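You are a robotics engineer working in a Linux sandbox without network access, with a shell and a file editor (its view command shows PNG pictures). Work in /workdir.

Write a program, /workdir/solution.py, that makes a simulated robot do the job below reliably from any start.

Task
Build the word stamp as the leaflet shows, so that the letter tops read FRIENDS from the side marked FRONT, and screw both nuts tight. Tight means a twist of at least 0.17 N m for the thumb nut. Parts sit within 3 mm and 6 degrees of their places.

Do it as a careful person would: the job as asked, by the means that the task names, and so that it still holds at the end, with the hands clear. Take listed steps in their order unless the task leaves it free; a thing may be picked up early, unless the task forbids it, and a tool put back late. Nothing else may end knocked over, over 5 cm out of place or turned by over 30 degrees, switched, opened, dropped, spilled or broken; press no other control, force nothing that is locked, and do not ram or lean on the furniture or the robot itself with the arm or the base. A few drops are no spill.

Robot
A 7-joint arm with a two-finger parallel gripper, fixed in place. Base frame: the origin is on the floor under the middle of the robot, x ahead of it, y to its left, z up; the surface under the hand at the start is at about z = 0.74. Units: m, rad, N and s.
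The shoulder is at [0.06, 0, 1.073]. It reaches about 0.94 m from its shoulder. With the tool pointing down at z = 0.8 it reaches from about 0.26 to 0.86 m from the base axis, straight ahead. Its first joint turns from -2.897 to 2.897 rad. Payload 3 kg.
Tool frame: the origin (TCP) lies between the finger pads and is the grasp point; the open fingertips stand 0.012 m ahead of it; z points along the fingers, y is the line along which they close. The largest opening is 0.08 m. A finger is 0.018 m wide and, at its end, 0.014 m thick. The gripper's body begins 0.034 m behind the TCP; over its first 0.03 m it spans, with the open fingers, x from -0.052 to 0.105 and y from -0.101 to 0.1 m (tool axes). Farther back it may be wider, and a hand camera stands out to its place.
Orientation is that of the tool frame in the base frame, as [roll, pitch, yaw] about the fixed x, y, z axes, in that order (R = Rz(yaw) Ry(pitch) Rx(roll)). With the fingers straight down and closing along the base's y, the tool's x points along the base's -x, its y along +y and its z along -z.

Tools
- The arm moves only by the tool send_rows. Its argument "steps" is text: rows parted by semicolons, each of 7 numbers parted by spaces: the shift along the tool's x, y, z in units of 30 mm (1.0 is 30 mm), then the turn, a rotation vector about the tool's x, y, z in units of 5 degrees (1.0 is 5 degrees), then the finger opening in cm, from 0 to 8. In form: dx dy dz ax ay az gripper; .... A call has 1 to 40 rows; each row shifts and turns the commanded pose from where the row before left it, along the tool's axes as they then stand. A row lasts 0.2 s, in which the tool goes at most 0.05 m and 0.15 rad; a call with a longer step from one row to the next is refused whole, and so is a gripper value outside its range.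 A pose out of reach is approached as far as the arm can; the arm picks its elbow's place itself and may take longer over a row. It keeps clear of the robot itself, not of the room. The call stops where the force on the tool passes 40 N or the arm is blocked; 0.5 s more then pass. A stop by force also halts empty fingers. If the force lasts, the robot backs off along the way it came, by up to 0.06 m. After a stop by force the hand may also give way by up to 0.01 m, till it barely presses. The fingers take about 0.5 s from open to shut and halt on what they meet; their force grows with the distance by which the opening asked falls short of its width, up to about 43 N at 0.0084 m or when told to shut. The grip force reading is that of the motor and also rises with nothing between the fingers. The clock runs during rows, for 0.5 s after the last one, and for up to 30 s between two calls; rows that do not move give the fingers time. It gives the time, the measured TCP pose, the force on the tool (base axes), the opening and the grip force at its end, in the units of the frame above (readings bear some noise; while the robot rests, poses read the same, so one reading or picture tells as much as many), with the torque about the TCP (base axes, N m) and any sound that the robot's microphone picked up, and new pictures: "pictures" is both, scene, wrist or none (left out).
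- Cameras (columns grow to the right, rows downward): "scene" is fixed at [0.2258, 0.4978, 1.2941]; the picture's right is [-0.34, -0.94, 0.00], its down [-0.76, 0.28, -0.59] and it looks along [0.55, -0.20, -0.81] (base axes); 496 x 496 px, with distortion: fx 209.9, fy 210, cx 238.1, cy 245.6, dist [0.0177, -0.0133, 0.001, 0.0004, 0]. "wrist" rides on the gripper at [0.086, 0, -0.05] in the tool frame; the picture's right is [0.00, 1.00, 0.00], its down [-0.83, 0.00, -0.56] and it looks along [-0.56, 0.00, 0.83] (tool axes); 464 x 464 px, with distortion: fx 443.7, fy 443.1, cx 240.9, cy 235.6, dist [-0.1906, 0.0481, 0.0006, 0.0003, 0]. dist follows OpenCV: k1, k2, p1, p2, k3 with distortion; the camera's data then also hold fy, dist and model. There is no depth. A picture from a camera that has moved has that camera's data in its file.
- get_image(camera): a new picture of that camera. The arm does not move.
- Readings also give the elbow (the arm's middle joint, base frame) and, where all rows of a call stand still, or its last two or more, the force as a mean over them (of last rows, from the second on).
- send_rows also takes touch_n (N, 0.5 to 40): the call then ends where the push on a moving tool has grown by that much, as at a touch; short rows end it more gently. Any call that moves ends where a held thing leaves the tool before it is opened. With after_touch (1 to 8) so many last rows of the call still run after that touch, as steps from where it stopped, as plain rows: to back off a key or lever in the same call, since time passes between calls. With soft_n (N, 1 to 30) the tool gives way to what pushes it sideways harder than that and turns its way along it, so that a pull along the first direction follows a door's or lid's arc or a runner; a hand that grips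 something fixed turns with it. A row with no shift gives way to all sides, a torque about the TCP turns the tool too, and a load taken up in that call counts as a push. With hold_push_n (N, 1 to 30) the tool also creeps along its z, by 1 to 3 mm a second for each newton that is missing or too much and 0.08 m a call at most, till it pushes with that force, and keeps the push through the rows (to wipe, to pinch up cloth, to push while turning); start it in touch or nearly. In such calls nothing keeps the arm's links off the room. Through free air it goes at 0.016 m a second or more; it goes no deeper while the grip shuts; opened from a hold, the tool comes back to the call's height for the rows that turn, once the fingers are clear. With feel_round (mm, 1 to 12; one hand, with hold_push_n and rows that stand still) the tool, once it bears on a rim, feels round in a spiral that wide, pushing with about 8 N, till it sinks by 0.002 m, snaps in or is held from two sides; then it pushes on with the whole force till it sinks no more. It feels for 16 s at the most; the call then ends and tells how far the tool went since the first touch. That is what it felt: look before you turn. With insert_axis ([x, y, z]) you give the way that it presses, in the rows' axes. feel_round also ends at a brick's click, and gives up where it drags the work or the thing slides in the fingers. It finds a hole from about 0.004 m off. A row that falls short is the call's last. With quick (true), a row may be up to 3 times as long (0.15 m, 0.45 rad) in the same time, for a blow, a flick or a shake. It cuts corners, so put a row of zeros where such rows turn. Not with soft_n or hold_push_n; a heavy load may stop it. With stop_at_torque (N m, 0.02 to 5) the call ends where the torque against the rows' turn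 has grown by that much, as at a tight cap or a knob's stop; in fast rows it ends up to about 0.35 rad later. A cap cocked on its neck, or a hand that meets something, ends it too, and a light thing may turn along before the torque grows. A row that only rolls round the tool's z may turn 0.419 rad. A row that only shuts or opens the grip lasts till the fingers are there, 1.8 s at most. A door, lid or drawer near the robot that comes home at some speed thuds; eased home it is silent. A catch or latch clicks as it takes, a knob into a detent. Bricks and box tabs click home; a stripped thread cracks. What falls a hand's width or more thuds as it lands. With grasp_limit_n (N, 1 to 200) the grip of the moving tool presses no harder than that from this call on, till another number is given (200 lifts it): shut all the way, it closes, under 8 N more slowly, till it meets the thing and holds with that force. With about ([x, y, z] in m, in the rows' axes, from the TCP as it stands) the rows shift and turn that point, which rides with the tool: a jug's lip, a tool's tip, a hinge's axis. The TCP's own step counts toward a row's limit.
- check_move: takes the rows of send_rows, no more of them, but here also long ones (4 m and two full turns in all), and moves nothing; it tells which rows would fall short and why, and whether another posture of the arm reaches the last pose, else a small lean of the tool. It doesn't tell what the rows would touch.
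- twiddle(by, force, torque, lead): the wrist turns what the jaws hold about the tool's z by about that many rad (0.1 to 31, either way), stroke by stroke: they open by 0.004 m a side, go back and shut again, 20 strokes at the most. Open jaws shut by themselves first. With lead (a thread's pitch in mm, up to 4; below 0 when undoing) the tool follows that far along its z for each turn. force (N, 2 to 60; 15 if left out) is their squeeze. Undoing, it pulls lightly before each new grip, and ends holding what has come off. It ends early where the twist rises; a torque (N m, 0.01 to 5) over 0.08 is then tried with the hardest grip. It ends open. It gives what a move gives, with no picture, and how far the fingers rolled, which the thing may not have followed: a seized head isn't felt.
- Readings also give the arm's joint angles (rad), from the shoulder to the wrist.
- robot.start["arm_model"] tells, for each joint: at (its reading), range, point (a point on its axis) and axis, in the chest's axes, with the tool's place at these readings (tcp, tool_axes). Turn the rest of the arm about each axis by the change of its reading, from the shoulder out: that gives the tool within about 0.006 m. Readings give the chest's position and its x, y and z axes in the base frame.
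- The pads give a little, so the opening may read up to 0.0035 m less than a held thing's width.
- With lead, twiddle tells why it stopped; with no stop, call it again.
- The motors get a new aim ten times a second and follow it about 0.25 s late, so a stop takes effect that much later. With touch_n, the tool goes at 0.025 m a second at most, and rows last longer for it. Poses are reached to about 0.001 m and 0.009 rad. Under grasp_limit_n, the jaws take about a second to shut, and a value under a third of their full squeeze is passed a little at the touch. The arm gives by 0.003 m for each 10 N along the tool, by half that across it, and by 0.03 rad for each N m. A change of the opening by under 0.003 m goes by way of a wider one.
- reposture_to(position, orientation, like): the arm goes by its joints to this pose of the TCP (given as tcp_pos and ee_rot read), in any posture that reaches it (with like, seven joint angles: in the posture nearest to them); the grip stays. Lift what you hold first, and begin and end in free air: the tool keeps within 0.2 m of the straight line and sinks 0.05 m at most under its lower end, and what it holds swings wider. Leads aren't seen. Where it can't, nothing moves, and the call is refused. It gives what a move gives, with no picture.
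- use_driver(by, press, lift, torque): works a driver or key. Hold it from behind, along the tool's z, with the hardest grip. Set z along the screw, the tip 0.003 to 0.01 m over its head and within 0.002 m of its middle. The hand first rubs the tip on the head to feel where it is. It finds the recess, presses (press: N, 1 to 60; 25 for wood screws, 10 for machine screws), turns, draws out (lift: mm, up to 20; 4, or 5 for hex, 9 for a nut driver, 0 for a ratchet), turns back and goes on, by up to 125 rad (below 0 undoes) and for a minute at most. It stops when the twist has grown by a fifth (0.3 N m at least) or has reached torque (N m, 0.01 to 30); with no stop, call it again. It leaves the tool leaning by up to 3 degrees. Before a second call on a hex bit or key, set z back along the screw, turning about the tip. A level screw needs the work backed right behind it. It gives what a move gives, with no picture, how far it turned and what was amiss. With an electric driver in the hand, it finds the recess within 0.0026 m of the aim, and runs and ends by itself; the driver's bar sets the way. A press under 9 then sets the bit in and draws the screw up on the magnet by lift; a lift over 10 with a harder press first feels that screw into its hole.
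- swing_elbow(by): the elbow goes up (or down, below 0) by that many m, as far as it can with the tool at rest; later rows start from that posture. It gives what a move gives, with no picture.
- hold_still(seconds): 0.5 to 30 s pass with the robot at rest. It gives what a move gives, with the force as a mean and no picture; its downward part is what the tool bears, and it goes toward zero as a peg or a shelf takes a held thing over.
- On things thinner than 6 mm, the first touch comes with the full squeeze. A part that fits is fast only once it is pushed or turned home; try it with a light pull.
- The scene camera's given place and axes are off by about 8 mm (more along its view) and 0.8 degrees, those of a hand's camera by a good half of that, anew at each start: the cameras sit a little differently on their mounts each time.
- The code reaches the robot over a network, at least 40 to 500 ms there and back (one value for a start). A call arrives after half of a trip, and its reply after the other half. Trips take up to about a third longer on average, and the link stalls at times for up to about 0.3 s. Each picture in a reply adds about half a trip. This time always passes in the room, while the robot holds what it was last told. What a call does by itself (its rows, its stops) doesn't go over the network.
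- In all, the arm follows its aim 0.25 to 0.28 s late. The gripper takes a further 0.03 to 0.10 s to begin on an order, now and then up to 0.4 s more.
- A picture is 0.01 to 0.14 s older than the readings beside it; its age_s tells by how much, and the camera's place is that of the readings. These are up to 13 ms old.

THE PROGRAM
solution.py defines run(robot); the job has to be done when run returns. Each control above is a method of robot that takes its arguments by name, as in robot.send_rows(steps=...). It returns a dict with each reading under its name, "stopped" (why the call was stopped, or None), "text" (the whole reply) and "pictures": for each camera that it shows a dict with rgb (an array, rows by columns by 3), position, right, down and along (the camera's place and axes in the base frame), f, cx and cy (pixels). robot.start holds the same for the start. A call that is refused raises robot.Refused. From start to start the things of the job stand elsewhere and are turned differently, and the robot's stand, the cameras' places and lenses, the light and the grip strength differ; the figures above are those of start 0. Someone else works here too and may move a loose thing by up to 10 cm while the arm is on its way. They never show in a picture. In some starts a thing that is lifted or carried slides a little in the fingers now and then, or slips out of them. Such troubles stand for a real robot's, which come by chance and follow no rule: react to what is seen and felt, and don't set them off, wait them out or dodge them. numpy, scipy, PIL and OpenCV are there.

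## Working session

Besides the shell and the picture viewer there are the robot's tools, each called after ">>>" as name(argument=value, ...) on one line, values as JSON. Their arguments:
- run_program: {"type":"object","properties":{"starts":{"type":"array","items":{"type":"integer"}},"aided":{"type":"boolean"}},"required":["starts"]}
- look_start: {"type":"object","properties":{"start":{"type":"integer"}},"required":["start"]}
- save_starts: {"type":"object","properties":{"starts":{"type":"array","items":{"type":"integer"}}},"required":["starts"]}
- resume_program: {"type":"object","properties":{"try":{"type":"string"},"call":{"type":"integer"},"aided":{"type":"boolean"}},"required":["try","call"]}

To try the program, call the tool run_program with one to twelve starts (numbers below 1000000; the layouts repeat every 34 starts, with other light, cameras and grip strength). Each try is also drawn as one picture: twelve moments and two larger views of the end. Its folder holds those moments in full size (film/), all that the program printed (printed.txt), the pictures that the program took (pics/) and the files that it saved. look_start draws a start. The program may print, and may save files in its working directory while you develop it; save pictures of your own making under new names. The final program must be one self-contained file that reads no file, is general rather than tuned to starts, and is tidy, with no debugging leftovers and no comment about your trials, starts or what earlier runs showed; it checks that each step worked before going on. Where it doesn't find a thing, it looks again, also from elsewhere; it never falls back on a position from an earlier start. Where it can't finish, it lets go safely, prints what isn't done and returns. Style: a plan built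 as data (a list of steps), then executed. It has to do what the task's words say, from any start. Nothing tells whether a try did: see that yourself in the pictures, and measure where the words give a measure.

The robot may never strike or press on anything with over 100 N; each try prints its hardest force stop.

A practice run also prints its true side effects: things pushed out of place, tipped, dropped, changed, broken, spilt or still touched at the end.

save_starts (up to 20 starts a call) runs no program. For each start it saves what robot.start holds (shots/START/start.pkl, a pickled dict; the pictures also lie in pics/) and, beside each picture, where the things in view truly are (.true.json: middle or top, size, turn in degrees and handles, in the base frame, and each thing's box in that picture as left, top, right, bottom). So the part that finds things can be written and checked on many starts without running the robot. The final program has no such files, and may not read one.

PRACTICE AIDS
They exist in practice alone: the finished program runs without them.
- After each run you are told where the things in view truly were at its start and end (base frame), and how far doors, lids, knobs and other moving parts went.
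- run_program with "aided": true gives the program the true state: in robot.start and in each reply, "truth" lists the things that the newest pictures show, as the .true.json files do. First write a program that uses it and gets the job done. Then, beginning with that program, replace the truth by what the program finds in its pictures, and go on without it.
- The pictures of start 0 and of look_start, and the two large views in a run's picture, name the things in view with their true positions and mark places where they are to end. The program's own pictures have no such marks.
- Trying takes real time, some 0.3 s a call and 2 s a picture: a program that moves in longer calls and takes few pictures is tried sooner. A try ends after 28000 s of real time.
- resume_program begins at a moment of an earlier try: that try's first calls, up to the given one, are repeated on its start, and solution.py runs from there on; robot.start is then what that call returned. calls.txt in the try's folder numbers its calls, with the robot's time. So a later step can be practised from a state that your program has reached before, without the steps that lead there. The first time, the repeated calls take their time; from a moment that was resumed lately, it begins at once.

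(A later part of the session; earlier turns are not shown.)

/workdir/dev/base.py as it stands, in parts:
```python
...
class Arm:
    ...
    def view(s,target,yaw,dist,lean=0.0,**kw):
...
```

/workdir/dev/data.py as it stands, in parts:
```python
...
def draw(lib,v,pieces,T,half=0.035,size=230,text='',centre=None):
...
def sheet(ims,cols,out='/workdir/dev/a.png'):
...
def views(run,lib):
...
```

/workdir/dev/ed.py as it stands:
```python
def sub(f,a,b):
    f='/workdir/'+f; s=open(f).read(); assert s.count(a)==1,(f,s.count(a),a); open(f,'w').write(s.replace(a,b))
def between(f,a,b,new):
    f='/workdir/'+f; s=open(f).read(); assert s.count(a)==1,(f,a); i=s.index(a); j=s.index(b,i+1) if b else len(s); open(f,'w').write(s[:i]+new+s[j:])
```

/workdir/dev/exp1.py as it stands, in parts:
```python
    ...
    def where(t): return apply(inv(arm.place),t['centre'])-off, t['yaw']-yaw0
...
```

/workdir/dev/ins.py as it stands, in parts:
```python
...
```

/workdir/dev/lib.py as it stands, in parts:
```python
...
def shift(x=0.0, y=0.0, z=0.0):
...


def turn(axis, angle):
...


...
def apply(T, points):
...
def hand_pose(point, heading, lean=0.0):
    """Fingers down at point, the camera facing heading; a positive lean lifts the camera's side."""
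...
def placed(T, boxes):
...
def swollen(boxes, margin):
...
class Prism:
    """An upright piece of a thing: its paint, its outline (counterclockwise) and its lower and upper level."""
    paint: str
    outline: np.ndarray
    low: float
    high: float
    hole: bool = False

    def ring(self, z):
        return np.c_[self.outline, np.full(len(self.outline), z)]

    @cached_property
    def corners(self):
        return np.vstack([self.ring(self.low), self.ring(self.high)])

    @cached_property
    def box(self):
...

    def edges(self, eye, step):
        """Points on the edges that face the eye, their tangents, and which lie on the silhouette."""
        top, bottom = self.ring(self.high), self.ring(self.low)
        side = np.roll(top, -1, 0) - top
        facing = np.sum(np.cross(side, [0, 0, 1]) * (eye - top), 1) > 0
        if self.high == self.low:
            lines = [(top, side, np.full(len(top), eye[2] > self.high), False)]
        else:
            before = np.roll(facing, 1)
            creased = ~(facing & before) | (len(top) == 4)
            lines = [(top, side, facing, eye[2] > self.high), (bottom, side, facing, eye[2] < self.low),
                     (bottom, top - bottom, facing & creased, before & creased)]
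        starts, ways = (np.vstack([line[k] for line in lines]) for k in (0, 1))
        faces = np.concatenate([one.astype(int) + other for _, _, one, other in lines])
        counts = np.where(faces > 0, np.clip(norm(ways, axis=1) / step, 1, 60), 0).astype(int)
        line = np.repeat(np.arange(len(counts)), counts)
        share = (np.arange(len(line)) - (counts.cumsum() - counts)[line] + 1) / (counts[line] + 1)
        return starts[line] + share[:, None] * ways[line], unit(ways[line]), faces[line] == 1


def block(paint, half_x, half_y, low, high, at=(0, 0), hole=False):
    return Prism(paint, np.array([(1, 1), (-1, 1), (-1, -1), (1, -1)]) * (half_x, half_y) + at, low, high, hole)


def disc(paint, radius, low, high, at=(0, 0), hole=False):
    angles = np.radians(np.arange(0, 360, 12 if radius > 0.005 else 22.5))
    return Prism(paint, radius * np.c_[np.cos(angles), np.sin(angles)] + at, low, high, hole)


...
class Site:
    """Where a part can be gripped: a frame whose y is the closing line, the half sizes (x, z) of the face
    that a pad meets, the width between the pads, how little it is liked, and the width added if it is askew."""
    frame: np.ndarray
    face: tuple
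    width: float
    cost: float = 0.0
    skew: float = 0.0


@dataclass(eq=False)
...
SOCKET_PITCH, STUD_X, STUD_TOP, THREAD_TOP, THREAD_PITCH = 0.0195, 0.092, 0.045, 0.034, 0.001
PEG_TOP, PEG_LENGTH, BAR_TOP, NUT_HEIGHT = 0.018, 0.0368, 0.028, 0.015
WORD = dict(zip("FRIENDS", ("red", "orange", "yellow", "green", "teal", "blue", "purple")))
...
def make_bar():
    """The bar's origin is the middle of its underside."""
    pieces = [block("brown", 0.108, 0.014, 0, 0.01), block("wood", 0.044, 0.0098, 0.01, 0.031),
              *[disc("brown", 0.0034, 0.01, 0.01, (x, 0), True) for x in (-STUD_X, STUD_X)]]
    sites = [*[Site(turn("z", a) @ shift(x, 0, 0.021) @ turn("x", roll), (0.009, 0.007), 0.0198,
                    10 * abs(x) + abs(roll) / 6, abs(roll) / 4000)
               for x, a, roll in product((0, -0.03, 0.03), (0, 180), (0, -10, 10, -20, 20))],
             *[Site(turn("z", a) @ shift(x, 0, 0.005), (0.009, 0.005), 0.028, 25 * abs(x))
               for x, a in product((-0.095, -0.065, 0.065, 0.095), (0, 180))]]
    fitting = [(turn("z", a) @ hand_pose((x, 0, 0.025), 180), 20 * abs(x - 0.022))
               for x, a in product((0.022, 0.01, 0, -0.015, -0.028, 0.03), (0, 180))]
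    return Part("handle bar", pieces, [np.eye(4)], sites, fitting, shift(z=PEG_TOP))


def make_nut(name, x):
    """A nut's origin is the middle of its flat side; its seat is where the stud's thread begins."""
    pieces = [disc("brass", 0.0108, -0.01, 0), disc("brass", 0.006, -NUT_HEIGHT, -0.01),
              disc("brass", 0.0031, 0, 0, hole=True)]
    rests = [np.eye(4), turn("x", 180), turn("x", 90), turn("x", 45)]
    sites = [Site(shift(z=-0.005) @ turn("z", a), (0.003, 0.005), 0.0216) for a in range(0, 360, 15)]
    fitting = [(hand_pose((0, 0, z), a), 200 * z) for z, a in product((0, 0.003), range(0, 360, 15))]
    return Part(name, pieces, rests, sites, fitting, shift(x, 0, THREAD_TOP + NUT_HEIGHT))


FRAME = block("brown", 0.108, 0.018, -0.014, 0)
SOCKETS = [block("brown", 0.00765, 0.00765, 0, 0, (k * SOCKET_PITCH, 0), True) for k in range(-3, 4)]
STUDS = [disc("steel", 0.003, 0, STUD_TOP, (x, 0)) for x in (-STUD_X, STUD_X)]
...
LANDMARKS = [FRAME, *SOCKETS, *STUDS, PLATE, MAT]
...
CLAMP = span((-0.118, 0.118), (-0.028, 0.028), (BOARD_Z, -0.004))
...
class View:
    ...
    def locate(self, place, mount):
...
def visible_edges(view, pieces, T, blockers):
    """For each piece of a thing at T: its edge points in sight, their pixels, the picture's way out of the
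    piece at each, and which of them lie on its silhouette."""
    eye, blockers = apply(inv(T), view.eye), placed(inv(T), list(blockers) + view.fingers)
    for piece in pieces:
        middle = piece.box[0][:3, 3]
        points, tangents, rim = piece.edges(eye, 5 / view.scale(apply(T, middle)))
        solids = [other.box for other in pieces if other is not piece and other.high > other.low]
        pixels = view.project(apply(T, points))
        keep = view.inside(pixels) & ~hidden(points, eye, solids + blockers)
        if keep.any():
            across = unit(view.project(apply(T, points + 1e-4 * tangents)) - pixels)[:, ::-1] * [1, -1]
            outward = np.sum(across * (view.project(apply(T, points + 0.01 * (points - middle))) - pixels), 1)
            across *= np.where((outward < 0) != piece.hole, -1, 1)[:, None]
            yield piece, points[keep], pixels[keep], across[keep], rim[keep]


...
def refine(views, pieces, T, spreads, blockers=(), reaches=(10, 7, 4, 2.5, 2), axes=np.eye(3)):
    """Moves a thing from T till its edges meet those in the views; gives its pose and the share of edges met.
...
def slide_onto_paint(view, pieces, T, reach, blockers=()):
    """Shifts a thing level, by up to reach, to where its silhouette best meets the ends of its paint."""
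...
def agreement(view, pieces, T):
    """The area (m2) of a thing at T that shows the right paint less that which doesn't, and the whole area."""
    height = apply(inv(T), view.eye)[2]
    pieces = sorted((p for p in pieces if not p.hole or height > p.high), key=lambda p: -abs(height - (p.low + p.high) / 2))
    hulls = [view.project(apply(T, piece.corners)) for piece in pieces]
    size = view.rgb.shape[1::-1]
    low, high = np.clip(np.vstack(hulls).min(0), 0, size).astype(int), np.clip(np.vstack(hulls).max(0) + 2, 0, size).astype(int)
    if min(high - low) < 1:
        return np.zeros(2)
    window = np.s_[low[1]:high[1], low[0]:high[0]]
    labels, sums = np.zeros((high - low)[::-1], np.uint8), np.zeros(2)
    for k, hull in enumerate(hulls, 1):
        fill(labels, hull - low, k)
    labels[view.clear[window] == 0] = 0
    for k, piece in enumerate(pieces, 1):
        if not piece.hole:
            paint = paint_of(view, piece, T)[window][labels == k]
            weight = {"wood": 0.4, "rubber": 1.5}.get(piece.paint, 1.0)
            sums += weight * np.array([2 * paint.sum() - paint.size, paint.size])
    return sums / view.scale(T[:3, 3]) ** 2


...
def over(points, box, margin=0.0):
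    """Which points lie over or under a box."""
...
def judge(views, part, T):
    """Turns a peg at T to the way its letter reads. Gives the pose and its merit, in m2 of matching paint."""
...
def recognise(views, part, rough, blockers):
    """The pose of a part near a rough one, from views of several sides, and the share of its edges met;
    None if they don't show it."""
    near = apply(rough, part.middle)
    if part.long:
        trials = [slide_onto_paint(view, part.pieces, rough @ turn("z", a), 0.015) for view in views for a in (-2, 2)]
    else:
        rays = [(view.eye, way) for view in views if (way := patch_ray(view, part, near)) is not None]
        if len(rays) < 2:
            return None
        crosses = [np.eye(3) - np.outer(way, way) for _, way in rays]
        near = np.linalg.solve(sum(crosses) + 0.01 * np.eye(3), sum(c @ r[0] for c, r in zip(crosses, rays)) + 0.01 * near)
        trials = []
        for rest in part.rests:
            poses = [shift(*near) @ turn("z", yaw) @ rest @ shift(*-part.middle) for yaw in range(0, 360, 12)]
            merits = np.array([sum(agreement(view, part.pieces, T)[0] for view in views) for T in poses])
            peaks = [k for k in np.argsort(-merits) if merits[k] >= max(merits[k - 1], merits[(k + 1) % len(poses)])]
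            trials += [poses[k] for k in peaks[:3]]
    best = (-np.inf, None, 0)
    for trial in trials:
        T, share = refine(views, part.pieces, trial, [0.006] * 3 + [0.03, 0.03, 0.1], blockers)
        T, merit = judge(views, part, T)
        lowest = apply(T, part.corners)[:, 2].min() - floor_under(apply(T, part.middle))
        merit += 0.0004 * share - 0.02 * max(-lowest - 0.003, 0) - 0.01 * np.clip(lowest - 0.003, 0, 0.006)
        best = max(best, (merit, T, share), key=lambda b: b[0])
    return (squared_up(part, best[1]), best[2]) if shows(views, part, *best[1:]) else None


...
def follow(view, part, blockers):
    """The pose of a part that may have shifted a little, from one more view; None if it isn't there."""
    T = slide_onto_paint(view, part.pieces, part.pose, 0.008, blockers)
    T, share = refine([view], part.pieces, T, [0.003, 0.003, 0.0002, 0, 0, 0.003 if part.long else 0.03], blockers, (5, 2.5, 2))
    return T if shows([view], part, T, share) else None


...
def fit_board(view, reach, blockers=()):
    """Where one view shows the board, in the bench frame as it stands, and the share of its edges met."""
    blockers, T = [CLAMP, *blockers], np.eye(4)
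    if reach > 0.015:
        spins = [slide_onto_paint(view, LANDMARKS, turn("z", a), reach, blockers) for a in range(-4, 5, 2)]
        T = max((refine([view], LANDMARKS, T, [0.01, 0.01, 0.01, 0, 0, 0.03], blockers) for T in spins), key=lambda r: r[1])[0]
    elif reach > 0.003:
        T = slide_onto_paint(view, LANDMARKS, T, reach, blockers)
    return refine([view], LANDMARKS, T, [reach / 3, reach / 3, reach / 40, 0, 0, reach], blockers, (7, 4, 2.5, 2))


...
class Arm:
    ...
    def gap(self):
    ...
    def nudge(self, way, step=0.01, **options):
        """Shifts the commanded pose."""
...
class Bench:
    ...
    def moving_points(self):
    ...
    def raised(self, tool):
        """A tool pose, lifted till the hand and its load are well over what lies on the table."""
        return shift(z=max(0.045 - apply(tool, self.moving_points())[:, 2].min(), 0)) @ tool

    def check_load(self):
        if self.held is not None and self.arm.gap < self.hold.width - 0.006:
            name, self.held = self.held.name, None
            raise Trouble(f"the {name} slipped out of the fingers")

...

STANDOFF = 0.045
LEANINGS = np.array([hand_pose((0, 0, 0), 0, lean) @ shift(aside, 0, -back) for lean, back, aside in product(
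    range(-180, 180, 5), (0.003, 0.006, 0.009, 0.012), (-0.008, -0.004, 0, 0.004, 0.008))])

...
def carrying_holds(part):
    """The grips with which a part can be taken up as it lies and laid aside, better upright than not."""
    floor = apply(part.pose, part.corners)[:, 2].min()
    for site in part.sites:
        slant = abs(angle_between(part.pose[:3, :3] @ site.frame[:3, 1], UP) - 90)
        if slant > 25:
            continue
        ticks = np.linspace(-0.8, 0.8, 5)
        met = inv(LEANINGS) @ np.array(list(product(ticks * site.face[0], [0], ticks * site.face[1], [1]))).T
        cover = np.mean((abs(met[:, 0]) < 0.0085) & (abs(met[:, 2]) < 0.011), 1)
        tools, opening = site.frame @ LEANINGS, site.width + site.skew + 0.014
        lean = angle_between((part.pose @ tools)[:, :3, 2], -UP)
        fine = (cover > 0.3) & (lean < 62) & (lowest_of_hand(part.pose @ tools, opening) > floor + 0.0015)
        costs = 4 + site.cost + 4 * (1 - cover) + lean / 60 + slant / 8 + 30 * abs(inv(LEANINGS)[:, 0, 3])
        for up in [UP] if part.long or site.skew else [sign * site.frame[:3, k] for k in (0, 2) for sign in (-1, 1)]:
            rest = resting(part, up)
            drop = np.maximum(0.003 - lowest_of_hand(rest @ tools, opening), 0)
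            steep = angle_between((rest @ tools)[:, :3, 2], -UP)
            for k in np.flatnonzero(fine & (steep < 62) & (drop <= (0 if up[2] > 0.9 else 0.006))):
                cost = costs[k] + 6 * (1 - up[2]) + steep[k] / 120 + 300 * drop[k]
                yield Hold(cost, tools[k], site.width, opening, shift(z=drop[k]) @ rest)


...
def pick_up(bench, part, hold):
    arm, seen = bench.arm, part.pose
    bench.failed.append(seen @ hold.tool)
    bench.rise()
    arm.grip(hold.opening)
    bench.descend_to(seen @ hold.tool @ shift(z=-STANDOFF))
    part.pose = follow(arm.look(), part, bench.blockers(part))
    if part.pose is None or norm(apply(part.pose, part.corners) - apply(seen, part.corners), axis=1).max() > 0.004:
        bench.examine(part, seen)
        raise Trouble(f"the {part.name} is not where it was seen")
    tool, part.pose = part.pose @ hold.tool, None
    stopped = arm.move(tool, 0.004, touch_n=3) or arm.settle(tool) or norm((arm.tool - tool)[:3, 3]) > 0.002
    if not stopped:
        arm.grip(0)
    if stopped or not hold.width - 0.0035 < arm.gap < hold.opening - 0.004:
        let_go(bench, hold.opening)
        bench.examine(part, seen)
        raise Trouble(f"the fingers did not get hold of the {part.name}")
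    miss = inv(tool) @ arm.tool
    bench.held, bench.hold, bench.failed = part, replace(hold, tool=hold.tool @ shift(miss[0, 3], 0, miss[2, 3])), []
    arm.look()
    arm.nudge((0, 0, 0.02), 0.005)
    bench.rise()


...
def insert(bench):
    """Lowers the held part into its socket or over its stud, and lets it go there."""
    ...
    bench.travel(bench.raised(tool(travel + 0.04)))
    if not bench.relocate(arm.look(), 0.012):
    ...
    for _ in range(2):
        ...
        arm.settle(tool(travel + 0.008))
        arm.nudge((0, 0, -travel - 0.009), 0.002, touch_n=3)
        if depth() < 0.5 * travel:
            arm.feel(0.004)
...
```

```bash
cd /workdir; python3 dev/ins.py '013_*' | cut -c1-220; python3 - <<'E'
import re,glob,numpy as np
E=[]
for f in sorted(glob.glob('/workdir/runs/013_*/log.txt')):
    for l in open(f):
        m=re.search(r'^\s*(\S+)\s+< fit_board v(\d+) (\S+) = \(\[(\S+) (\S+) (\S+) h(\S+) t\S+\] (\S+)\) T<(\S+) (\S+) (\S+) y(\S+)',l)
        if m:
            g=list(map(float,m.groups())); e=(g[8]-g[3],g[9]-g[4])
            E.append((f.split('/')[-2],g[0],int(g[1]),g[2],g[7],*np.round(e,1),g[5]))
import collections
by=collections.defaultdict(list)
for e in E: by[e[0]].append(e)
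for k,v in by.items():
    v=[e for e in v if e[3]<0.03 and e[1]>100]
    med=np.median([e[5:7] for e in v],0); print(k,len(v),med,[ (e[2],e[3],e[4],e[5],e[6],e[7]) for e in v if np.hypot(*(np.array(e[5:7])-med))>1.6 or e[4]<0.55])
E
```

```text
013_start103
  812.9 left nut v107(-1.8,0.0,1.2) v108(-0.7,0.3,1.4) v109(-0.7,0.8,1.4) n62.6 f51.5 v110(-0.7,-0.2,1.0) 
  868.0 right nut v113(-2.0,0.3,0.7) v114(-1.0,0.7,0.0) v115(-1.4,1.4,0.4) n62.1 f51.1 v116(-1.0,0.7,0.3) 
013_start104
  356.4 peg I v52(-1.1,1.4,1.7) v53(-0.2,0.7,1.4) v54(0.3,0.5,0.9) n30.1 f13.8 v55(0.2,0.6,1.9) 
  425.1 peg E v58(-0.4,1.0,1.6) v59(0.2,1.2,1.3) v60(0.1,0.4,0.5) n25.2 f13.6 v61(0.4,0.8,1.2) 
  618.5 peg D v74(-0.3,1.1,1.8) v75(-0.5,0.8,1.7) v76(-0.1,0.7,1.2) n28.1 f12.9 v77(0.3,0.7,1.7) 
  952.6 left nut v106(-1.1,0.7,0.6) v107(0.2,1.9,0.4) v108(-0.5,0.9,0.9) n60.0 f48.9 v109(-0.4,1.4,0.2) 
  1048.7 right nut v115(0.7,1.6,0.3) v116(0.4,1.5,-0.3) v117(0.0,1.6,0.5) n60.4 f49.4 v118(-0.3,2.2,-0.3) 
013_start105
  584.6 peg I v82(0.9,-1.0,1.0) v83(0.7,-1.0,0.9) v84(0.2,-0.4,0.7) n29.7 f13.4 v85(1.0,-0.8,1.1) 
  955.4 peg N v120(0.7,-0.4,1.1) v121(0.4,-0.7,-0.5) v122(0.6,-0.7,-0.1 t2) n15.6 v123(0.3,-1.3,-0.4 t2) 
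  1137.8 handle bar v145(0.4,-1.2,0.8) v146(1.4,-0.9,0.5) v147(1.3,-1.0,0.7) n68.0 f42.8 v148(1.1,-1.1,0.5) 
  1188.9 left nut v151(0.5,-0.5,0.6) v152(0.7,-1.2,-0.3) v153(0.4,-0.3,0.7) n62.7 f51.5 v154(0.8,-0.8,-0.2) 
  1243.5 right nut v157(0.7,-0.9,0.6) v158(0.9,-1.2,-0.1) v159(0.9,-0.7,0.1) n62.9 f52.4 v160(0.4,-0.9,0.7 t2) 
013_start106
  990.8 left nut v117(0.5,1.2,0.6) v118(1.1,0.9,-0.1) v119(0.9,1.9,0.6) n60.2 f49.6 v120(0.2,1.6,-0.6) 
  1055.1 right nut v123(0.4,1.3,0.9) v124(0.8,1.3,0.5) v125(0.1,1.6,0.2) n59.7 f49.5 v126(1.1,1.2,0.2) 
013_start108
  358.1 peg E v58(0.7,-0.5,0.9) v59(1.0,-1.0,0.3) v60(1.3,-0.4,1.1) n32.6 f13.4 v61(1.7,-0.7,1.0) 
  652.6 left nut v99(1.0,-1.4,0.5) v100(0.9,-0.6,-0.2) v101(0.2,-1.1,0.2) n58.6 f49.4 v102(0.5,-0.5,-0.5) 
  702.3 right nut v105(1.0,-0.3,-1.0) v106(0.0,0.2,-0.1) v107(0.6,-0.6,0.0) n60.4 f49.0 v108(0.0,-0.3,-0.6) 
013_start113
  689.3 peg N v77(1.0,-0.2,1.2) v78(0.9,-0.4,0.3) v79(1.0,-0.5,0.8) n32.4 f13.3 v80(1.2,-0.6,1.2) 
  1045.8 left nut v115(1.0,-0.8,0.8) v116(0.8,0.6,0.2) v117(0.5,0.2,0.8) n62.8 f52.2 v118(0.4,-0.2,0.6 t7) 
  1112.7 right nut v121(-0.4,0.2,0.3) v122(0.7,0.9,-0.3) v123(1.1,0.6,0.0) n62.9 f51.4 v124(1.0,0.6,0.1) 
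013_start114
  966.8 left nut v109(0.0,-0.8,1.5) v110(0.2,-0.8,1.4) v111(0.4,-1.4,1.3) n58.6 f48.0 v112(-0.2,-0.3,2.4 t2) 
  1049.0 right nut v115(-2.4,0.1,0.7) v116(0.1,2.2,0.2) v117(-0.1,2.5,0.7) n61.0 f55.9 n71.0 v118(0.1,1.6,0.9) n61.0 f43.3 v119(-0.3,2.2,0.6) 
  1152.8 right nut v126(0.1,-1.1,0.2) v127(0.7,-1.0,1.1) v128(0.0,-1.2,0.7) n61.5 f50.8 v129(0.4,-1.2,0.7) 
013_start117
  402.9 peg E v57(0.3,-0.7,1.2) v58(0.6,-0.8,0.9) v59(1.0,-0.5,0.9) n27.7 f12.2 v60(0.8,-1.2,1.1) 
  834.9 handle bar v100(0.8,-0.7,0.6) v101(1.0,-1.2,1.5) v102(0.6,-1.1,0.8) n70.4 f43.2 v103(0.4,-1.2,1.1) 
  901.0 left nut v106(-0.9,-0.6,-0.4) v107(0.3,-0.8,-1.1) v108(-0.2,-0.5,-0.2) n60.2 f49.1 v109(-0.6,-0.0,-1.1) 
  961.4 right nut v112(0.2,-1.2,-1.0) v113(-0.6,-0.8,-0.4) v114(-0.5,-0.7,-0.9) n60.8 f49.5 v115(-0.3,-0.4,-0.9) 
013_start119
  700.9 handle bar v95(-0.7,0.6,0.3) v96(2.1,1.0,0.7) v97(1.6,1.0,0.9) n69.5 f43.3 v98(1.4,0.9,0.6) 
  761.0 left nut v101(0.7,0.1,0.5) v102(0.0,0.1,0.9) v103(0.9,0.3,0.2) n59.6 f48.4 v104(0.9,-0.2,0.2) 
  816.6 right nut v107(0.5,0.2,0.5) v108(0.5,0.4,0.3) v109(0.5,1.1,0.5) n63.2 f51.6 v110(0.4,1.0,0.2) 
013_start129
  745.5 peg D v90(1.4,0.7,1.6 t2) v91(2.4,0.5,1.1) v92(2.1,0.4,1.2) n14.1 v93(1.6,0.9,1.2) 
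  876.7 handle bar v109(1.1,0.1,0.8) v110(1.8,0.0,1.1) v111(1.8,0.4,1.0) n67.7 f42.1 v112(1.1,0.8,0.8) 
  954.3 left nut v115(0.9,-0.3,-0.5) v116(1.5,0.2,-0.3) v117(1.5,0.3,-0.4) n60.0 f49.0 v118(1.0,0.1,-0.5) 
  1003.8 right nut v121(0.2,0.2,0.2) v122(0.9,1.7,-0.2) v123(0.9,1.3,-0.4) n61.3 f49.9 v124(0.8,0.8,-0.6) 
013_start130
  282.9 peg I v50(-1.0,0.6,0.8) !
  776.9 left nut v112(-0.9,0.2,0.2) v113(-0.6,1.2,-0.1) v114(-0.7,0.5,-0.5) n60.9 f49.7 v115(-0.7,0.8,-0.7) 
  1001.7 right nut v142(-0.8,1.3,4.9 t180) v143(-1.0,1.4,4.1 t180) v144(-0.5,1.3,4.3 t180) n59.0 f47.0 v145(-0.7,2.5,5.3 t171) 
013_start132
  502.5 peg D v70(-0.2,1.2,1.3) v71(-0.5,1.1,0.3) v72(-0.6,0.8,1.1) n28.5 f12.9 v73(-0.1,1.2,1.0) 
  735.6 left nut v99(1.0,0.5,0.5) v100(0.1,2.1,0.6) v101(-0.4,1.6,-0.2) n59.6 f48.7 v102(-0.6,1.9,-0.1) 
  792.5 right nut v105(-0.8,1.5,0.3) v106(0.0,1.9,-0.1) v107(-0.2,1.8,0.1) n59.4 f48.1 v108(0.0,1.3,0.0) 
```

```bash
cd /workdir/dev; cat > t_nut.py <<'E'
import sys; sys.path.insert(0,'/workdir/dev')
import lib,data,numpy as np
from lib import *
V=data.views('013_start130',lib); nut=make_nut('right nut',0.092)
ims=[]
for n,c in ((135,(235.5,-19.8,-23)),(136,(235.5,-19.8,-23)),(139,(39,-249,-32)),(140,(39,-249,-32)),(141,(39,-249,-32)),(146,(91,0.6,35)),(125,(287,-19,-23)),(126,(287,-19,-23))):
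    v=V[n]; ims.append(data.draw(lib,v,[],shift(*np.array(c)/1000),0.025,250,str(n),np.array(c)/1000))
data.sheet(ims,4)
E
python3 t_nut.py; cd ..; python3 - <<'E'
import re,glob,numpy as np
E=[]
for f in sorted(glob.glob('/workdir/runs/013_*/log.txt')):
    for l in open(f):
        l=re.sub(' +',' ',l)
        m=re.search(r'^\s*(\S+) < fit_board v(\d+) (\S+) = \(\[(\S+) (\S+) (\S+) h(\S+) t\S+\] (\S+)\) T<(\S+) (\S+) (\S+) y(\S+)',l)
        if m:
            g=list(map(float,m.groups())); e=(g[8]-g[3],g[9]-g[4])
            E.append((f.split('/')[-2],g[0],int(g[1]),g[2],g[7],*np.round(e,1).tolist(),g[5]))
import collections
by=collections.defaultdict(list)
for e in E: by[e[0]].append(e)
for k,v in by.items():
    v=[e for e in v if e[3]<0.03 and e[1]>100]
    med=np.median([e[5:7] for e in v],0); print(k,len(v),med.round(1),[ (e[2],e[3],e[4],e[5],e[6],e[7]) for e in v if np.hypot(*(np.array(e[5:7])-med))>1.6 or e[4]<0.55])
E
```

```text
013_start103 45 [-1.2  0. ] [(108, 0.012, 0.6455, -1.4, -2.3, -1.4), (109, 0.002, 0.5556, -1.0, -2.0, -0.1)]
013_start104 45 [-0.1  0.7] []
013_start105 45 [ 0.7 -0.9] [(152, 0.012, 0.6619, 1.4, -3.2, -1.3), (153, 0.002, 0.5132, 0.7, -2.1, -0.0), (158, 0.012, 0.7729, 1.0, -2.8, -1.1)]
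013_start106 45 [0.9 1. ] [(118, 0.012, 0.6872, 1.1, -0.9, -1.3), (119, 0.002, 0.5155, 0.9, -0.3, -0.1), (124, 0.012, 0.6343, -0.5, -1.1, -1.2), (125, 0.002, 0.5663, -0.1, -0.9, -0.0)]
013_start108 45 [ 0.5 -1.3] [(82, 0.002, 0.6768, 2.2, -1.3, 0.0), (103, 0.012, 0.8547, 1.3, 0.2, -0.3), (107, 0.002, 0.5401, 1.3, -2.8, -0.0)]
013_start113 46 [ 0.4 -0.3] [(116, 0.012, 0.8065, 0.3, -2.4, -1.3), (117, 0.002, 0.4627, 0.4, -2.2, -0.1), (122, 0.012, 0.8294, 0.3, -2.3, -1.2)]
013_start114 52 [ 0.2 -1.6] [(92, 0.002, 0.6593, 2.0, -1.4, 0.0), (110, 0.012, 0.6081, 0.4, -3.3, -1.3), (111, 0.002, 0.4265, 0.5, -4.0, -0.0), (116, 0.012, 0.7952, 0.0, -3.8, -1.1), (118, 0.002, 0.5412, 0.3, -4.1, -0.0), (127, 0.012, 0.6869, 0.0, -3.7, -1.3), (128, 0.002, 0.4444, 0.1, -4.2, -0.0)]
013_start117 45 [-0.2 -1.1] [(108, 0.002, 0.4255, -1.3, -3.2, -0.0), (114, 0.002, 0.5455, -1.3, -1.9, -0.0)]
013_start119 45 [0.5 0.6] [(102, 0.012, 0.6825, 0.6, -1.2, -1.2), (103, 0.002, 0.4817, 0.5, -1.7, 0.0), (108, 0.012, 0.8238, 0.6, -2.5, -1.3), (109, 0.002, 0.6243, 0.9, -1.4, -0.0)]
013_start129 46 [1.1 0. ] [(100, 0.012, 0.6583, -0.4, -3.6, -1.8), (105, 0.012, 0.5133, -0.3, -3.0, -1.5), (107, 0.012, 0.6825, -0.4, -3.4, -2.0), (117, 0.002, 0.534, 1.1, -0.5, -0.0), (122, 0.012, 0.7228, 2.0, -2.7, -0.8), (123, 0.002, 0.6043, 1.6, -2.2, -0.1)]
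013_start130 42 [-0.4  0.1] [(95, 0.002, 0.6591, 1.4, 0.7, 0.0), (114, 0.002, 0.534, -0.4, -2.4, -0.0), (144, 0.002, 0.5568, -1.2, -1.3, -0.0)]
013_start132 45 [-0.4  1.2] [(101, 0.002, 0.5208, -0.4, -0.9, -0.0), (106, 0.012, 0.7512, -1.5, -1.2, -1.1)]
```

View /workdir/dev/a.png

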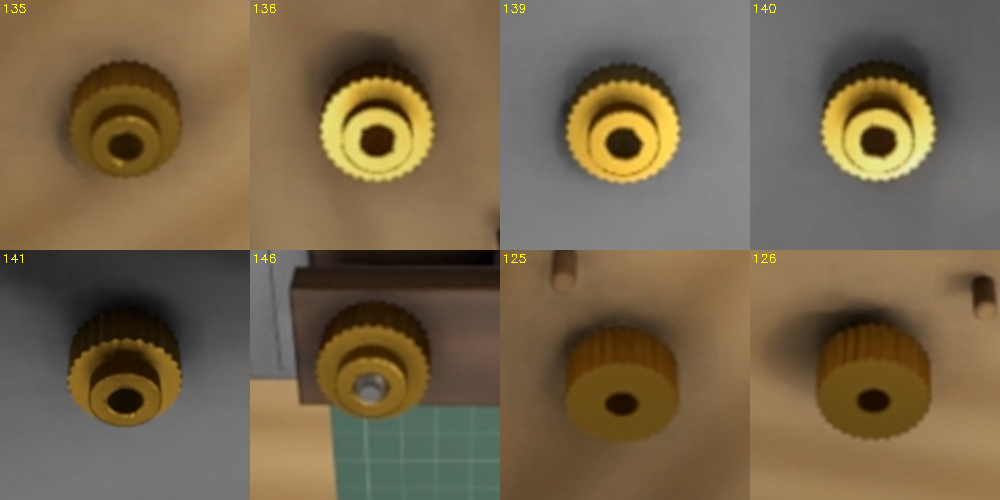

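```bash
cd /workdir/dev; cat > t_reloc.py <<'E'
import sys; sys.path.insert(0,'/workdir/dev')
import lib,data,numpy as np,time
from lib import *
def variants(view,reach,blockers):
    out={'old':fit_board(view,reach,blockers)}
    b=[CLAMP,*blockers]; sp=[reach/3,reach/3,0.0001,0,0,reach]
    slid=slide_onto_paint(view,LANDMARKS,np.eye(4),reach,b) if reach>0.003 else np.eye(4)
    A=refine([view],LANDMARKS,slid,sp,b,(7,4,2.5,2)); B=refine([view],LANDMARKS,np.eye(4),sp,b,(2.5,2,2)); C=refine([view],LANDMARKS,slid,sp,b,(2.5,2,2))
    out['tightz']=A; out['A|B']=max(A,B,key=lambda r:r[1]); out['A|B|C']=max(A,B,C,key=lambda r:r[1])
    D=[refine([view],LANDMARKS,shift(y=dy)@A[0],sp,b,(2.5,2,2)) for dy in (-0.002,0.002)]
    out['A|B|D']=max(A,B,*D,key=lambda r:r[1]); out['A|D']=max(A,*D,key=lambda r:r[1])
    return out
rng=np.random.default_rng(0); R={}
for run in sys.argv[1:]:
    V=data.views(run,lib); parts={p.name:p for p in [*map(make_peg,WORD),make_bar(),make_nut('left nut',-STUD_X),make_nut('right nut',STUD_X)]}
    rows=[]
    for n,v in V.items():
        r=v.rec; t=[t for t in r['truth'] if t['name']=='letter frame']
        if r['why']!='insert' or not t: continue
        boxes=[b for k,(T,f) in r['parts'].items() if T is not None for b in placed(T,parts[k].shape)]
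        boxes+=placed(inv(r['place'])@r['hand']@inv(r['hold']),parts[r['held']].shape)
        if v.hand[2,3]-r['place'][2,3]<(0.03 if 'peg' in r['held'] else 0.06): continue
        reach=0.012 if V[n-1].rec['why']!='insert' else 0.002
        d=shift(*rng.normal(0,reach/6,2)); place=r['place']@d; v.locate(place,r['mount'])
        o=variants(v,reach,swollen(placed(inv(d),boxes),0.001)); true=apply(inv(place),t[0]['centre'])
        rows.append(('nut' in r['held'],{k:(*((T[:2,3]-true[:2])*1e3),s) for k,(T,s) in o.items()}))
    bias=np.median([r['old'][:2] for nut,r in rows if not nut],0)
    for nut,r in rows:
        for k,e in r.items(): R.setdefault((nut,k),[]).append((*(e[:2]-bias),e[2]))
for k,e in sorted(R.items()):
    e=np.array(e); d=np.hypot(e[:,0],e[:,1]); print(k,len(e),'mean',e[:,:2].mean(0).round(2),'rms',np.sqrt((d**2).mean()).round(2),'max',d.max().round(1),'share',np.percentile(e[:,2],[0,10,50]).round(2))
E
time OMP_NUM_THREADS=1 python3 t_reloc.py 013_start103 013_start105 013_start106 013_start113 013_start114 013_start117 013_start119 013_start129
```

```text
(False, 'A|B') 128 mean [ 0.08 -0.02] rms 0.57 max 1.6 share [0.6  0.71 0.82]
(False, 'A|B|C') 128 mean [ 0.07 -0.02] rms 0.56 max 1.6 share [0.6  0.72 0.82]
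(False, 'A|B|D') 128 mean [ 0.08 -0.02] rms 0.57 max 1.6 share [0.6  0.71 0.82]
(False, 'A|D') 128 mean [-0.02 -0.02] rms 0.64 max 1.6 share [0.58 0.68 0.81]
(False, 'old') 128 mean [ 0.   -0.02] rms 0.62 max 1.5 share [0.57 0.69 0.81]
(False, 'tightz') 128 mean [-0.02 -0.02] rms 0.64 max 1.6 share [0.58 0.68 0.81]
(True, 'A|B') 35 mean [0.19 0.83] rms 1.59 max 2.8 share [0.44 0.52 0.66]
(True, 'A|B|C') 35 mean [0.17 0.62] rms 1.44 max 2.8 share [0.44 0.52 0.8 ]
(True, 'A|B|D') 35 mean [ 0.15 -0.09] rms 0.89 max 2.0 share [0.66 0.74 0.83]
(True, 'A|D') 35 mean [ 0.15 -0.09] rms 0.89 max 2.0 share [0.66 0.74 0.83]
(True, 'old') 35 mean [0.17 1.7 ] rms 2.03 max 3.2 share [0.43 0.47 0.63]
(True, 'tightz') 35 mean [0.16 1.55] rms 1.87 max 2.8 share [0.43 0.5  0.6 ]
real	3m56.635s
user	3m45.131s
sys	0m3.142s
```

```bash
cd /workdir; python3 - <<'E'
import re,glob,numpy as np,collections
D=collections.defaultdict(list); H=collections.defaultdict(list); L=collections.defaultdict(list)
for f in sorted(glob.glob('/workdir/runs/01[13]_*/log.txt')):
    w=None; name=None; step=''
    for l in open(f):
        l=re.sub(' +',' ',l)
        m=re.search(r'> pick_up (\w+).*? w(\d+) o(\d+)',l)
        if m: w=(m[1],int(m[2]))
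        m=re.search(r'< grip 0 = .*gap(\S+)',l)
        if m and w: D[w].append(float(m[1])); w=None
        m=re.search(r'> carry_out (\w+)',l)
        if m: step=m[1]
        m=re.search(r'< inspect = (\S+)',l)
        if m: H[step].append(float(m[1])*1e3)
        m=re.search(r'< recognise .*? (peg|handle|left|right).* c\[(\S+), (\S+), (\S+)\] T<(\S+) (\S+) (\S+)',l)
        if m: L[m[1]].append(float(m[4])-float(m[7]))
for T in (D,H,L):
    for k,v in T.items(): print(k,len(v),np.percentile(v,[0,2,10,50,90,98,100]).round(1))
    print()
E
for s in 103 104 106 108 119; do grep -E "< shows (left|right) nut|> carry_out (draw|tigh|try)" runs/013_start$s/log.txt | tail -10 | sed -e 's/  */ /g' | awk '/carry_out/{printf "| %s %s: ",$4,$6} /shows/{printf "%s z%s %s ",$4,$(NF-2),$(NF-1)}'; echo; done
```

```text
('peg', 24) 148 [23.  23.1 23.2 23.4 23.6 23.8 23.9]
('peg', 17) 27 [16.7 16.7 16.9 17.  17.2 17.3 17.4]
('handle', 20) 22 [19.5 19.5 19.5 19.8 26.1 27.  27. ]
('left', 22) 18 [19.5 19.6 19.9 20.8 21.3 21.4 21.4]
('right', 22) 23 [19.6 19.6 19.7 20.2 21.1 21.2 21.2]
('peg', 37) 2 [36.5 36.5 36.5 36.6 36.8 36.8 36.8]

set 126 [-4.7 -1.6 -1.2 -0.6 -0.   0.2  0.6]
lay 18 [-1.  -1.  -1.  -0.6 -0.2 -0.1  0. ]
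put 36 [-10.3  -3.3  -0.1   0.4   1.1   1.3   1.4]
run 83 [-8.  -1.2 -0.7  0.   0.6  1.   1.2]
draw 19 [-2.1 -1.7 -0.5  0.4  1.   1.2  1.3]
tighten 53 [-0.9 -0.8 -0.4  0.5  1.5  2.   2. ]
try 27 [-0.6 -0.5 -0.4  0.3  1.4  1.5  1.6]
read 84 [-4.6 -2.3 -1.3 -0.7 -0.2  0.1  0.2]

peg 214 [-4.  -1.5 -1.2 -0.3  0.4  0.8  1. ]
handle 23 [-1.2 -1.1 -0.9 -0.3  0.   0.1  0.1]
left 21 [-0.6 -0.5 -0.3  0.   0.5 17.4 28.5]
right 26 [-4.2 -2.4 -0.4  0.1  0.5 14.8 28.7]

left z37.6 y12 right z36.6 y148 | draw left: left z35.6 y-107 | tighten right: right z35.6 y138 | tighten left: left z35.6 y-107 | try right: right z35.6 y131 
left z37.4 y147 right z36.4 y-77 | draw left: left z35.4 y43 | tighten right: right z35.4 y-92 | tighten left: left z35.4 y42 | try right: right z35.4 y-122 
left z37.5 y-167 right z36.5 y152 | draw left: left z35.5 y73 | tighten right: right z35.5 y119 | tighten left: left z35.5 y72 | try right: right z35.5 y100 
left z37.2 y-5 right z36.2 y58 | draw left: left z35.2 y-117 | tighten right: right z35.2 y32 | tighten left: left z35.2 y-117 | try right: right z35.2 y26 
left z37.5 y21 right z36.5 y151 | draw left: left z35.5 y-83 | tighten right: right z35.5 y127 | tighten left: left z35.5 y-83 | try right: right z35.5 y119 
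```

```bash
cd /workdir; python3 - <<'E'
import re,glob
for f in sorted(glob.glob('/workdir/runs/01[13]_*/log.txt')):
    for l in open(f):
        l=re.sub(' +',' ',l)
        m=re.search(r'< recognise .*? (peg|handle|left|right).* c\[(\S+), (\S+), (\S+)\] T<(\S+) (\S+) (\S+)',l)
        if m and max(abs(float(m[k])-float(m[k+3])) for k in (2,3,4))>2.5: print(f.split('/')[-2],l.strip()[:230])
E
grep -h "is not where it was seen')" -B8 runs/013_start104/log.txt runs/013_start103/log.txt runs/013_start113/log.txt | grep -E "follow|shows" | grep -v "peg E" | sed -e 's/  */ /g' | cut -c1-200
```

```text
013_start103 163.5 < recognise (v29 v30) left nut [0.0 -54.0 -7.0 h0.0 t0.0] = ([-4.1 -49.9 5.4 h-158.1 t95.3] 0.4947) c[-1.3, -56.8, 6.1] T<198.8 -39.4 -22.4 y180 t0>
013_start103 189.4 < recognise (v33 v34) right nut [0.0 -54.0 -7.0 h0.0 t0.0] = ([-3.9 -49.9 5.5 h-161.8 t96.0] 0.5000) c[-1.6, -57.0, 6.3] T<198.8 -39.4 -22.4 y180 t0>
013_start105 447.4 < recognise (v70 v71) peg I [-138.0 -51.0 -3.1 h90.0 t0.0] = ([-139.0 -61.8 -19.8 h-0.5 t90.0] 0.5847) c[-138.9, -43.4, -19.8] T<-138.1 -44.2 -15.8 y-0 t90>
013_start130 1001.7 < recognise (v139 v140) right nut [40.0 -250.0 -39.0 h-60.0 t180.0] = ([39.4 -249.4 -28.7 h-46.8 t0.0] 0.7426) c[39.4, -249.4, -36.2] T<39.0 -249.0 -32.0 y80 t180>
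 937.1 < shows left nut [202.1 -39.6 -14.8 h164.9 t0.0] 0.3662 = False agree-0.05 readNone c[202.1, -39.6, -22.3] T<200.1 -39.7 -22.6 y180 t0> 
 937.1 < follow v102 left nut = None T<200.1 -39.7 -22.6 y180 t0> T<270.1 -38.7 -22.6 y180 t0> 
 952.6 < shows left nut [200.0 -40.3 -15.0 h25.6 t1.6] 0.9556 = True agree0.89 readNone c[199.8, -40.3, -22.5] T<200.1 -39.7 -22.6 y180 t0> 
 1033.4 < shows right nut [271.7 -39.6 -14.9 h165.6 t0.0] 0.2917 = False agree-0.20 readNone c[271.7, -39.6, -22.4] T<270.0 -38.9 -22.6 y180 t0> 
 1033.4 < follow v111 right nut = None T<270.0 -38.9 -22.6 y180 t0> 
 1048.7 < shows right nut [269.9 -40.4 -15.0 h-150.3 t2.0] 0.8824 = True agree0.87 readNone c[269.7, -40.5, -22.5] T<270.0 -38.9 -22.6 y180 t0> 
 285.7 < shows peg R [-366.9 162.1 6.5 h-39.1 t0.0] 0.8673 = False agree-0.80 read0.3257 c[-366.9, 162.1, -11.9] T<-367.7 162.9 -11.4 y-38 t0> 
 285.7 < follow v45 peg R = None T<-367.7 162.9 -11.4 y-38 t0> 
 304.0 < shows peg R [-366.4 162.3 6.4 h-38.1 t0.2] 0.8663 = True agree0.80 read0.9464 c[-366.4, 162.3, -12.0] T<-367.7 162.9 -11.4 y-38 t0> 
 1032.9 < shows left nut [199.7 -39.9 -15.2 h-5.6 t0.0] 0.4722 = False agree0.98 readNone c[199.7, -39.9, -22.7] T<201.0 -40.2 -22.8 y180 t0> 
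 1032.9 < follow v111 left nut = None T<201.0 -40.2 -22.8 y180 t0> T<256.1 -30.3 -22.8 y-109 t0> 
 1045.8 < shows left nut [200.0 -40.0 -15.5 h-168.1 t1.7] 0.9259 = True agree0.91 readNone c[199.8, -39.9, -23.0] T<201.0 -40.2 -22.8 y180 t0> 
```

```bash
cd /workdir/dev; cp -r ../src src_013; python3 - <<'E'
from ed import *
# flat pieces that face down
sub('src/b_kit.py','''    """An upright piece of a thing: its paint, its outline (counterclockwise) and its lower and upper level."""
    paint: str
    outline: np.ndarray
    low: float
    high: float
    hole: bool = False
''','''    """An upright piece of a thing: its paint, its outline (counterclockwise) and its lower and upper level.
    The mouth of a hole is a flat piece that opens upward (hole is 1) or downward (-1)."""
    paint: str
    outline: np.ndarray
    low: float
    high: float
    hole: int = 0
''')
sub('src/b_kit.py','np.full(len(top), eye[2] > self.high), False)]','np.full(len(top), self.open_to(eye)), False)]')
sub('src/b_kit.py','''    def edges(self, eye, step):''','''    def open_to(self, eye):
        return self.hole * (eye[2] - self.high) >= 0

    def edges(self, eye, step):''')
sub('src/b_kit.py','def block(paint, half_x, half_y, low, high, at=(0, 0), hole=False):','def block(paint, half_x, half_y, low, high, at=(0, 0), hole=0):')
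sub('src/b_kit.py','def disc(paint, radius, low, high, at=(0, 0), hole=False):','def disc(paint, radius, low, high, at=(0, 0), hole=0):')
sub('src/b_kit.py','(x, 0), True) for x in (-STUD_X, STUD_X)]]','(x, 0), hole=1) for x in (-STUD_X, STUD_X)]]')
sub('src/b_kit.py','disc("brass", 0.0031, 0, 0, hole=True)]','disc("brass", 0.0031, 0, 0, hole=1), disc("brass", 0.0031, -NUT_HEIGHT, -NUT_HEIGHT, hole=-1)]')
sub('src/b_kit.py','(k * SOCKET_PITCH, 0), True)','(k * SOCKET_PITCH, 0), hole=1)')
sub('src/c_view.py','(outward < 0) != piece.hole','(outward < 0) != bool(piece.hole)')
sub('src/c_view.py','''    height = apply(inv(T), view.eye)[2]
    pieces = sorted((p for p in pieces if not p.hole or height > p.high), key=lambda p: -abs(height - (p.low + p.high) / 2))
''','''    eye = apply(inv(T), view.eye)
    pieces = sorted((p for p in pieces if p.open_to(eye)), key=lambda p: -abs(eye[2] - (p.low + p.high) / 2))
''')
# bar sites
sub('src/b_kit.py','''    that a pad meets, the width between the pads, how little it is liked, and the width added if it is askew."""''',
'''    that a pad meets, the width between the pads, how little it is liked, the width added if it is askew,
    and the level in the part that the fingertips have to stay over."""''')
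sub('src/b_kit.py','''    skew: float = 0.0
''','''    skew: float = 0.0
    ledge: float = -1.0
''')
sub('src/b_kit.py','10 * abs(x) + abs(roll) / 6, abs(roll) / 4000)','10 * abs(x) + abs(roll) / 6, abs(roll) / 4000, 0.0128)')
sub('src/b_kit.py','hand_pose((x, 0, 0.025), 180)','hand_pose((x, 0, 0.026), 180)')
sub('src/g_hold.py','''        costs = 4 + site.cost''','''        fine &= (tools @ FINGERTIPS)[:, 2].min(1) > site.ledge
        costs = 4 + site.cost''')
sub('src/g_hold.py','''STANDOFF = 0.045
''','''STANDOFF = 0.045
FINGERTIPS = np.array(list(product((-0.009, 0.009), (-0.014, 0.014), [0.012], [1]))).T
''')
sub('src/h_steps.py','not hold.width - 0.0035 < arm.gap < hold.opening - 0.004','not -0.0035 < arm.gap - hold.width < 0.002')
# follow / board fit
between('src/d_find.py','''    T = slide_onto_paint(view, part.pieces, part.pose, 0.008, blockers)''','''    return T if shows''','''    starts = part.pose, slide_onto_paint(view, part.pieces, part.pose, 0.008, blockers)
    spreads = [0.003, 0.003, 0.0002, 0, 0, 0.003 if part.long else 0.03]
    T, share = max((refine([view], part.pieces, T, spreads, blockers, reaches)
                    for T, reaches in zip(starts, [(2.5, 2, 2), (5, 2.5, 2)])), key=lambda r: r[1])
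''')
sub('src/d_find.py','''    return refine([view], LANDMARKS, T, [reach / 3, reach / 3, reach / 40, 0, 0, reach], blockers, (7, 4, 2.5, 2))
''','''    spreads = [reach / 3, reach / 3, 0.001 if reach > 0.013 else 0.0001, 0, 0, reach]
    T, _ = refine([view], LANDMARKS, T, spreads, blockers, (7, 4, 2.5, 2))
    starts = [np.eye(4), *[shift(y=y) @ T for y in (-0.002, 0, 0.002)]]
    return max((refine([view], LANDMARKS, T, spreads, blockers, (2.5, 2, 2)) for T in starts), key=lambda r: r[1])
''')
sub('src/d_find.py','0.02 * max(-lowest - 0.003, 0)','0.08 * max(-lowest - 0.002, 0)')
# raised
between('src/f_bench.py','''        return shift(z=max(0.045 - apply(tool''','''
    def check_load''','''        points = apply(tool, self.moving_points())
        return shift(z=max(np.max(np.where(over(points, FRAME.box, 0.025), 0.072, 0.045) - points[:, 2]), 0)) @ tool
''')
sub('src/h_steps.py','arm.nudge((0, 0, -travel - 0.009), 0.002, touch_n=3)','arm.nudge((0, 0, -travel - 0.0065), 0.002, touch_n=3)')
E
cd ..; sh dev/mk.sh; cd dev; cat > t_nut.py <<'E'
import sys; sys.path.insert(0,'/workdir/dev')
import lib,data,numpy as np
from lib import *
V=data.views('013_start130',lib); nut=make_nut('right nut',0.092)
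for ns,c,up in (((135,136),(235.5,-19.8,-23),0),((139,140),(39,-249,-32),0),((140,141),(39,-249,-32),0),((125,126),(287,-19,-23),1)):
    views=[V[n] for n in ns]; c=np.array(c)/1000
    r=recognise(views,nut,shift(*c),[]); print(ns,'up',up,None if r is None else (r[0][2,2].round(2),(apply(r[0],(0,0,-0.0075))-c).round(4),r[1]))
    for a in (0,180):
        T=shift(*c)@turn('x',a)@shift(z=0.0075); T,s=refine(views,nut.pieces,T,[0.006]*3+[0.03,0.03,0.1]); print('   ',a,round(s,2),(apply(T,(0,0,-0.0075))-c).round(4),judge(views,nut,T)[1])
E
python3 t_nut.py
```

```text
(135, 136) up 0 (np.float64(-1.0), array([-0.0001, -0.0001,  0.0005]), np.float64(0.7402597402597403))
    0 0.73 [-0.     -0.0001 -0.0047] 0.0003278877272601884
    180 0.73 [-0.0001 -0.0002  0.0005] 0.0003611989141126744
(139, 140) up 0 (np.float64(0.02), array([ 0.0019, -0.0001,  0.0013]), np.float64(0.5544041450777202))
    0 0.72 [ 0.0004 -0.0004 -0.0041] 0.00025834752437476266
    180 0.45 [ 0.0002 -0.0006  0.0054] 0.00026564398166559384
(140, 141) up 0 (np.float64(-1.0), array([ 0.0005, -0.0006,  0.0011]), np.float64(0.6))
    0 0.69 [ 0.0005 -0.0006 -0.0042] 0.0002721553110083
    180 0.59 [ 0.0006 -0.0007  0.001 ] 0.00030789080127158034
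(125, 126) up 1 (np.float64(1.0), array([ 0.0004, -0.0005,  0.0004]), np.float64(0.9411764705882353))
    0 0.93 [ 0.0004 -0.0004  0.0004] 0.0003528597333727262
    180 0.48 [ 0.0003 -0.0006  0.0053] 0.00035302113474977375
```

```bash
cd /workdir/dev; cat > t_nut2.py <<'E'
import sys; sys.path.insert(0,'/workdir/dev')
import lib,data,numpy as np
from lib import *
V=data.views('013_start130',lib); nut=make_nut('right nut',0.092); ims=[]
for ns,c,a in (((135,136),(235.5,-19.8,-23),180),((139,140),(39,-249,-32),180),((140,141),(39,-249,-32),180),((125,126),(287,-19,-23),0)):
    views=[V[n] for n in ns]; c=np.array(c)/1000
    T=shift(*c)@turn('x',a)@shift(z=0.0075); T,s=refine(views,nut.pieces,T,[0.002]*3+[0.01,0.01,0.1],reaches=(2.5,2,2)); print(round(s,2),(apply(T,(0,0,-0.0075))-c).round(4),judge(views,nut,T)[1])
    ims+=[data.draw(lib,v,nut.pieces,T,0.018,250) for v in views]
data.sheet(ims,4)
E
python3 t_nut2.py
```

```text
0.7 [-0.0001 -0.0002  0.0004] 0.00036418423872574125
0.72 [ 0.0004 -0.0005  0.0011] 0.0002848767877243376
0.63 [ 0.0005 -0.0007  0.0009] 0.0003077954465205631
0.87 [ 0.0004 -0.0005  0.0004] 0.00035432571761909745
```

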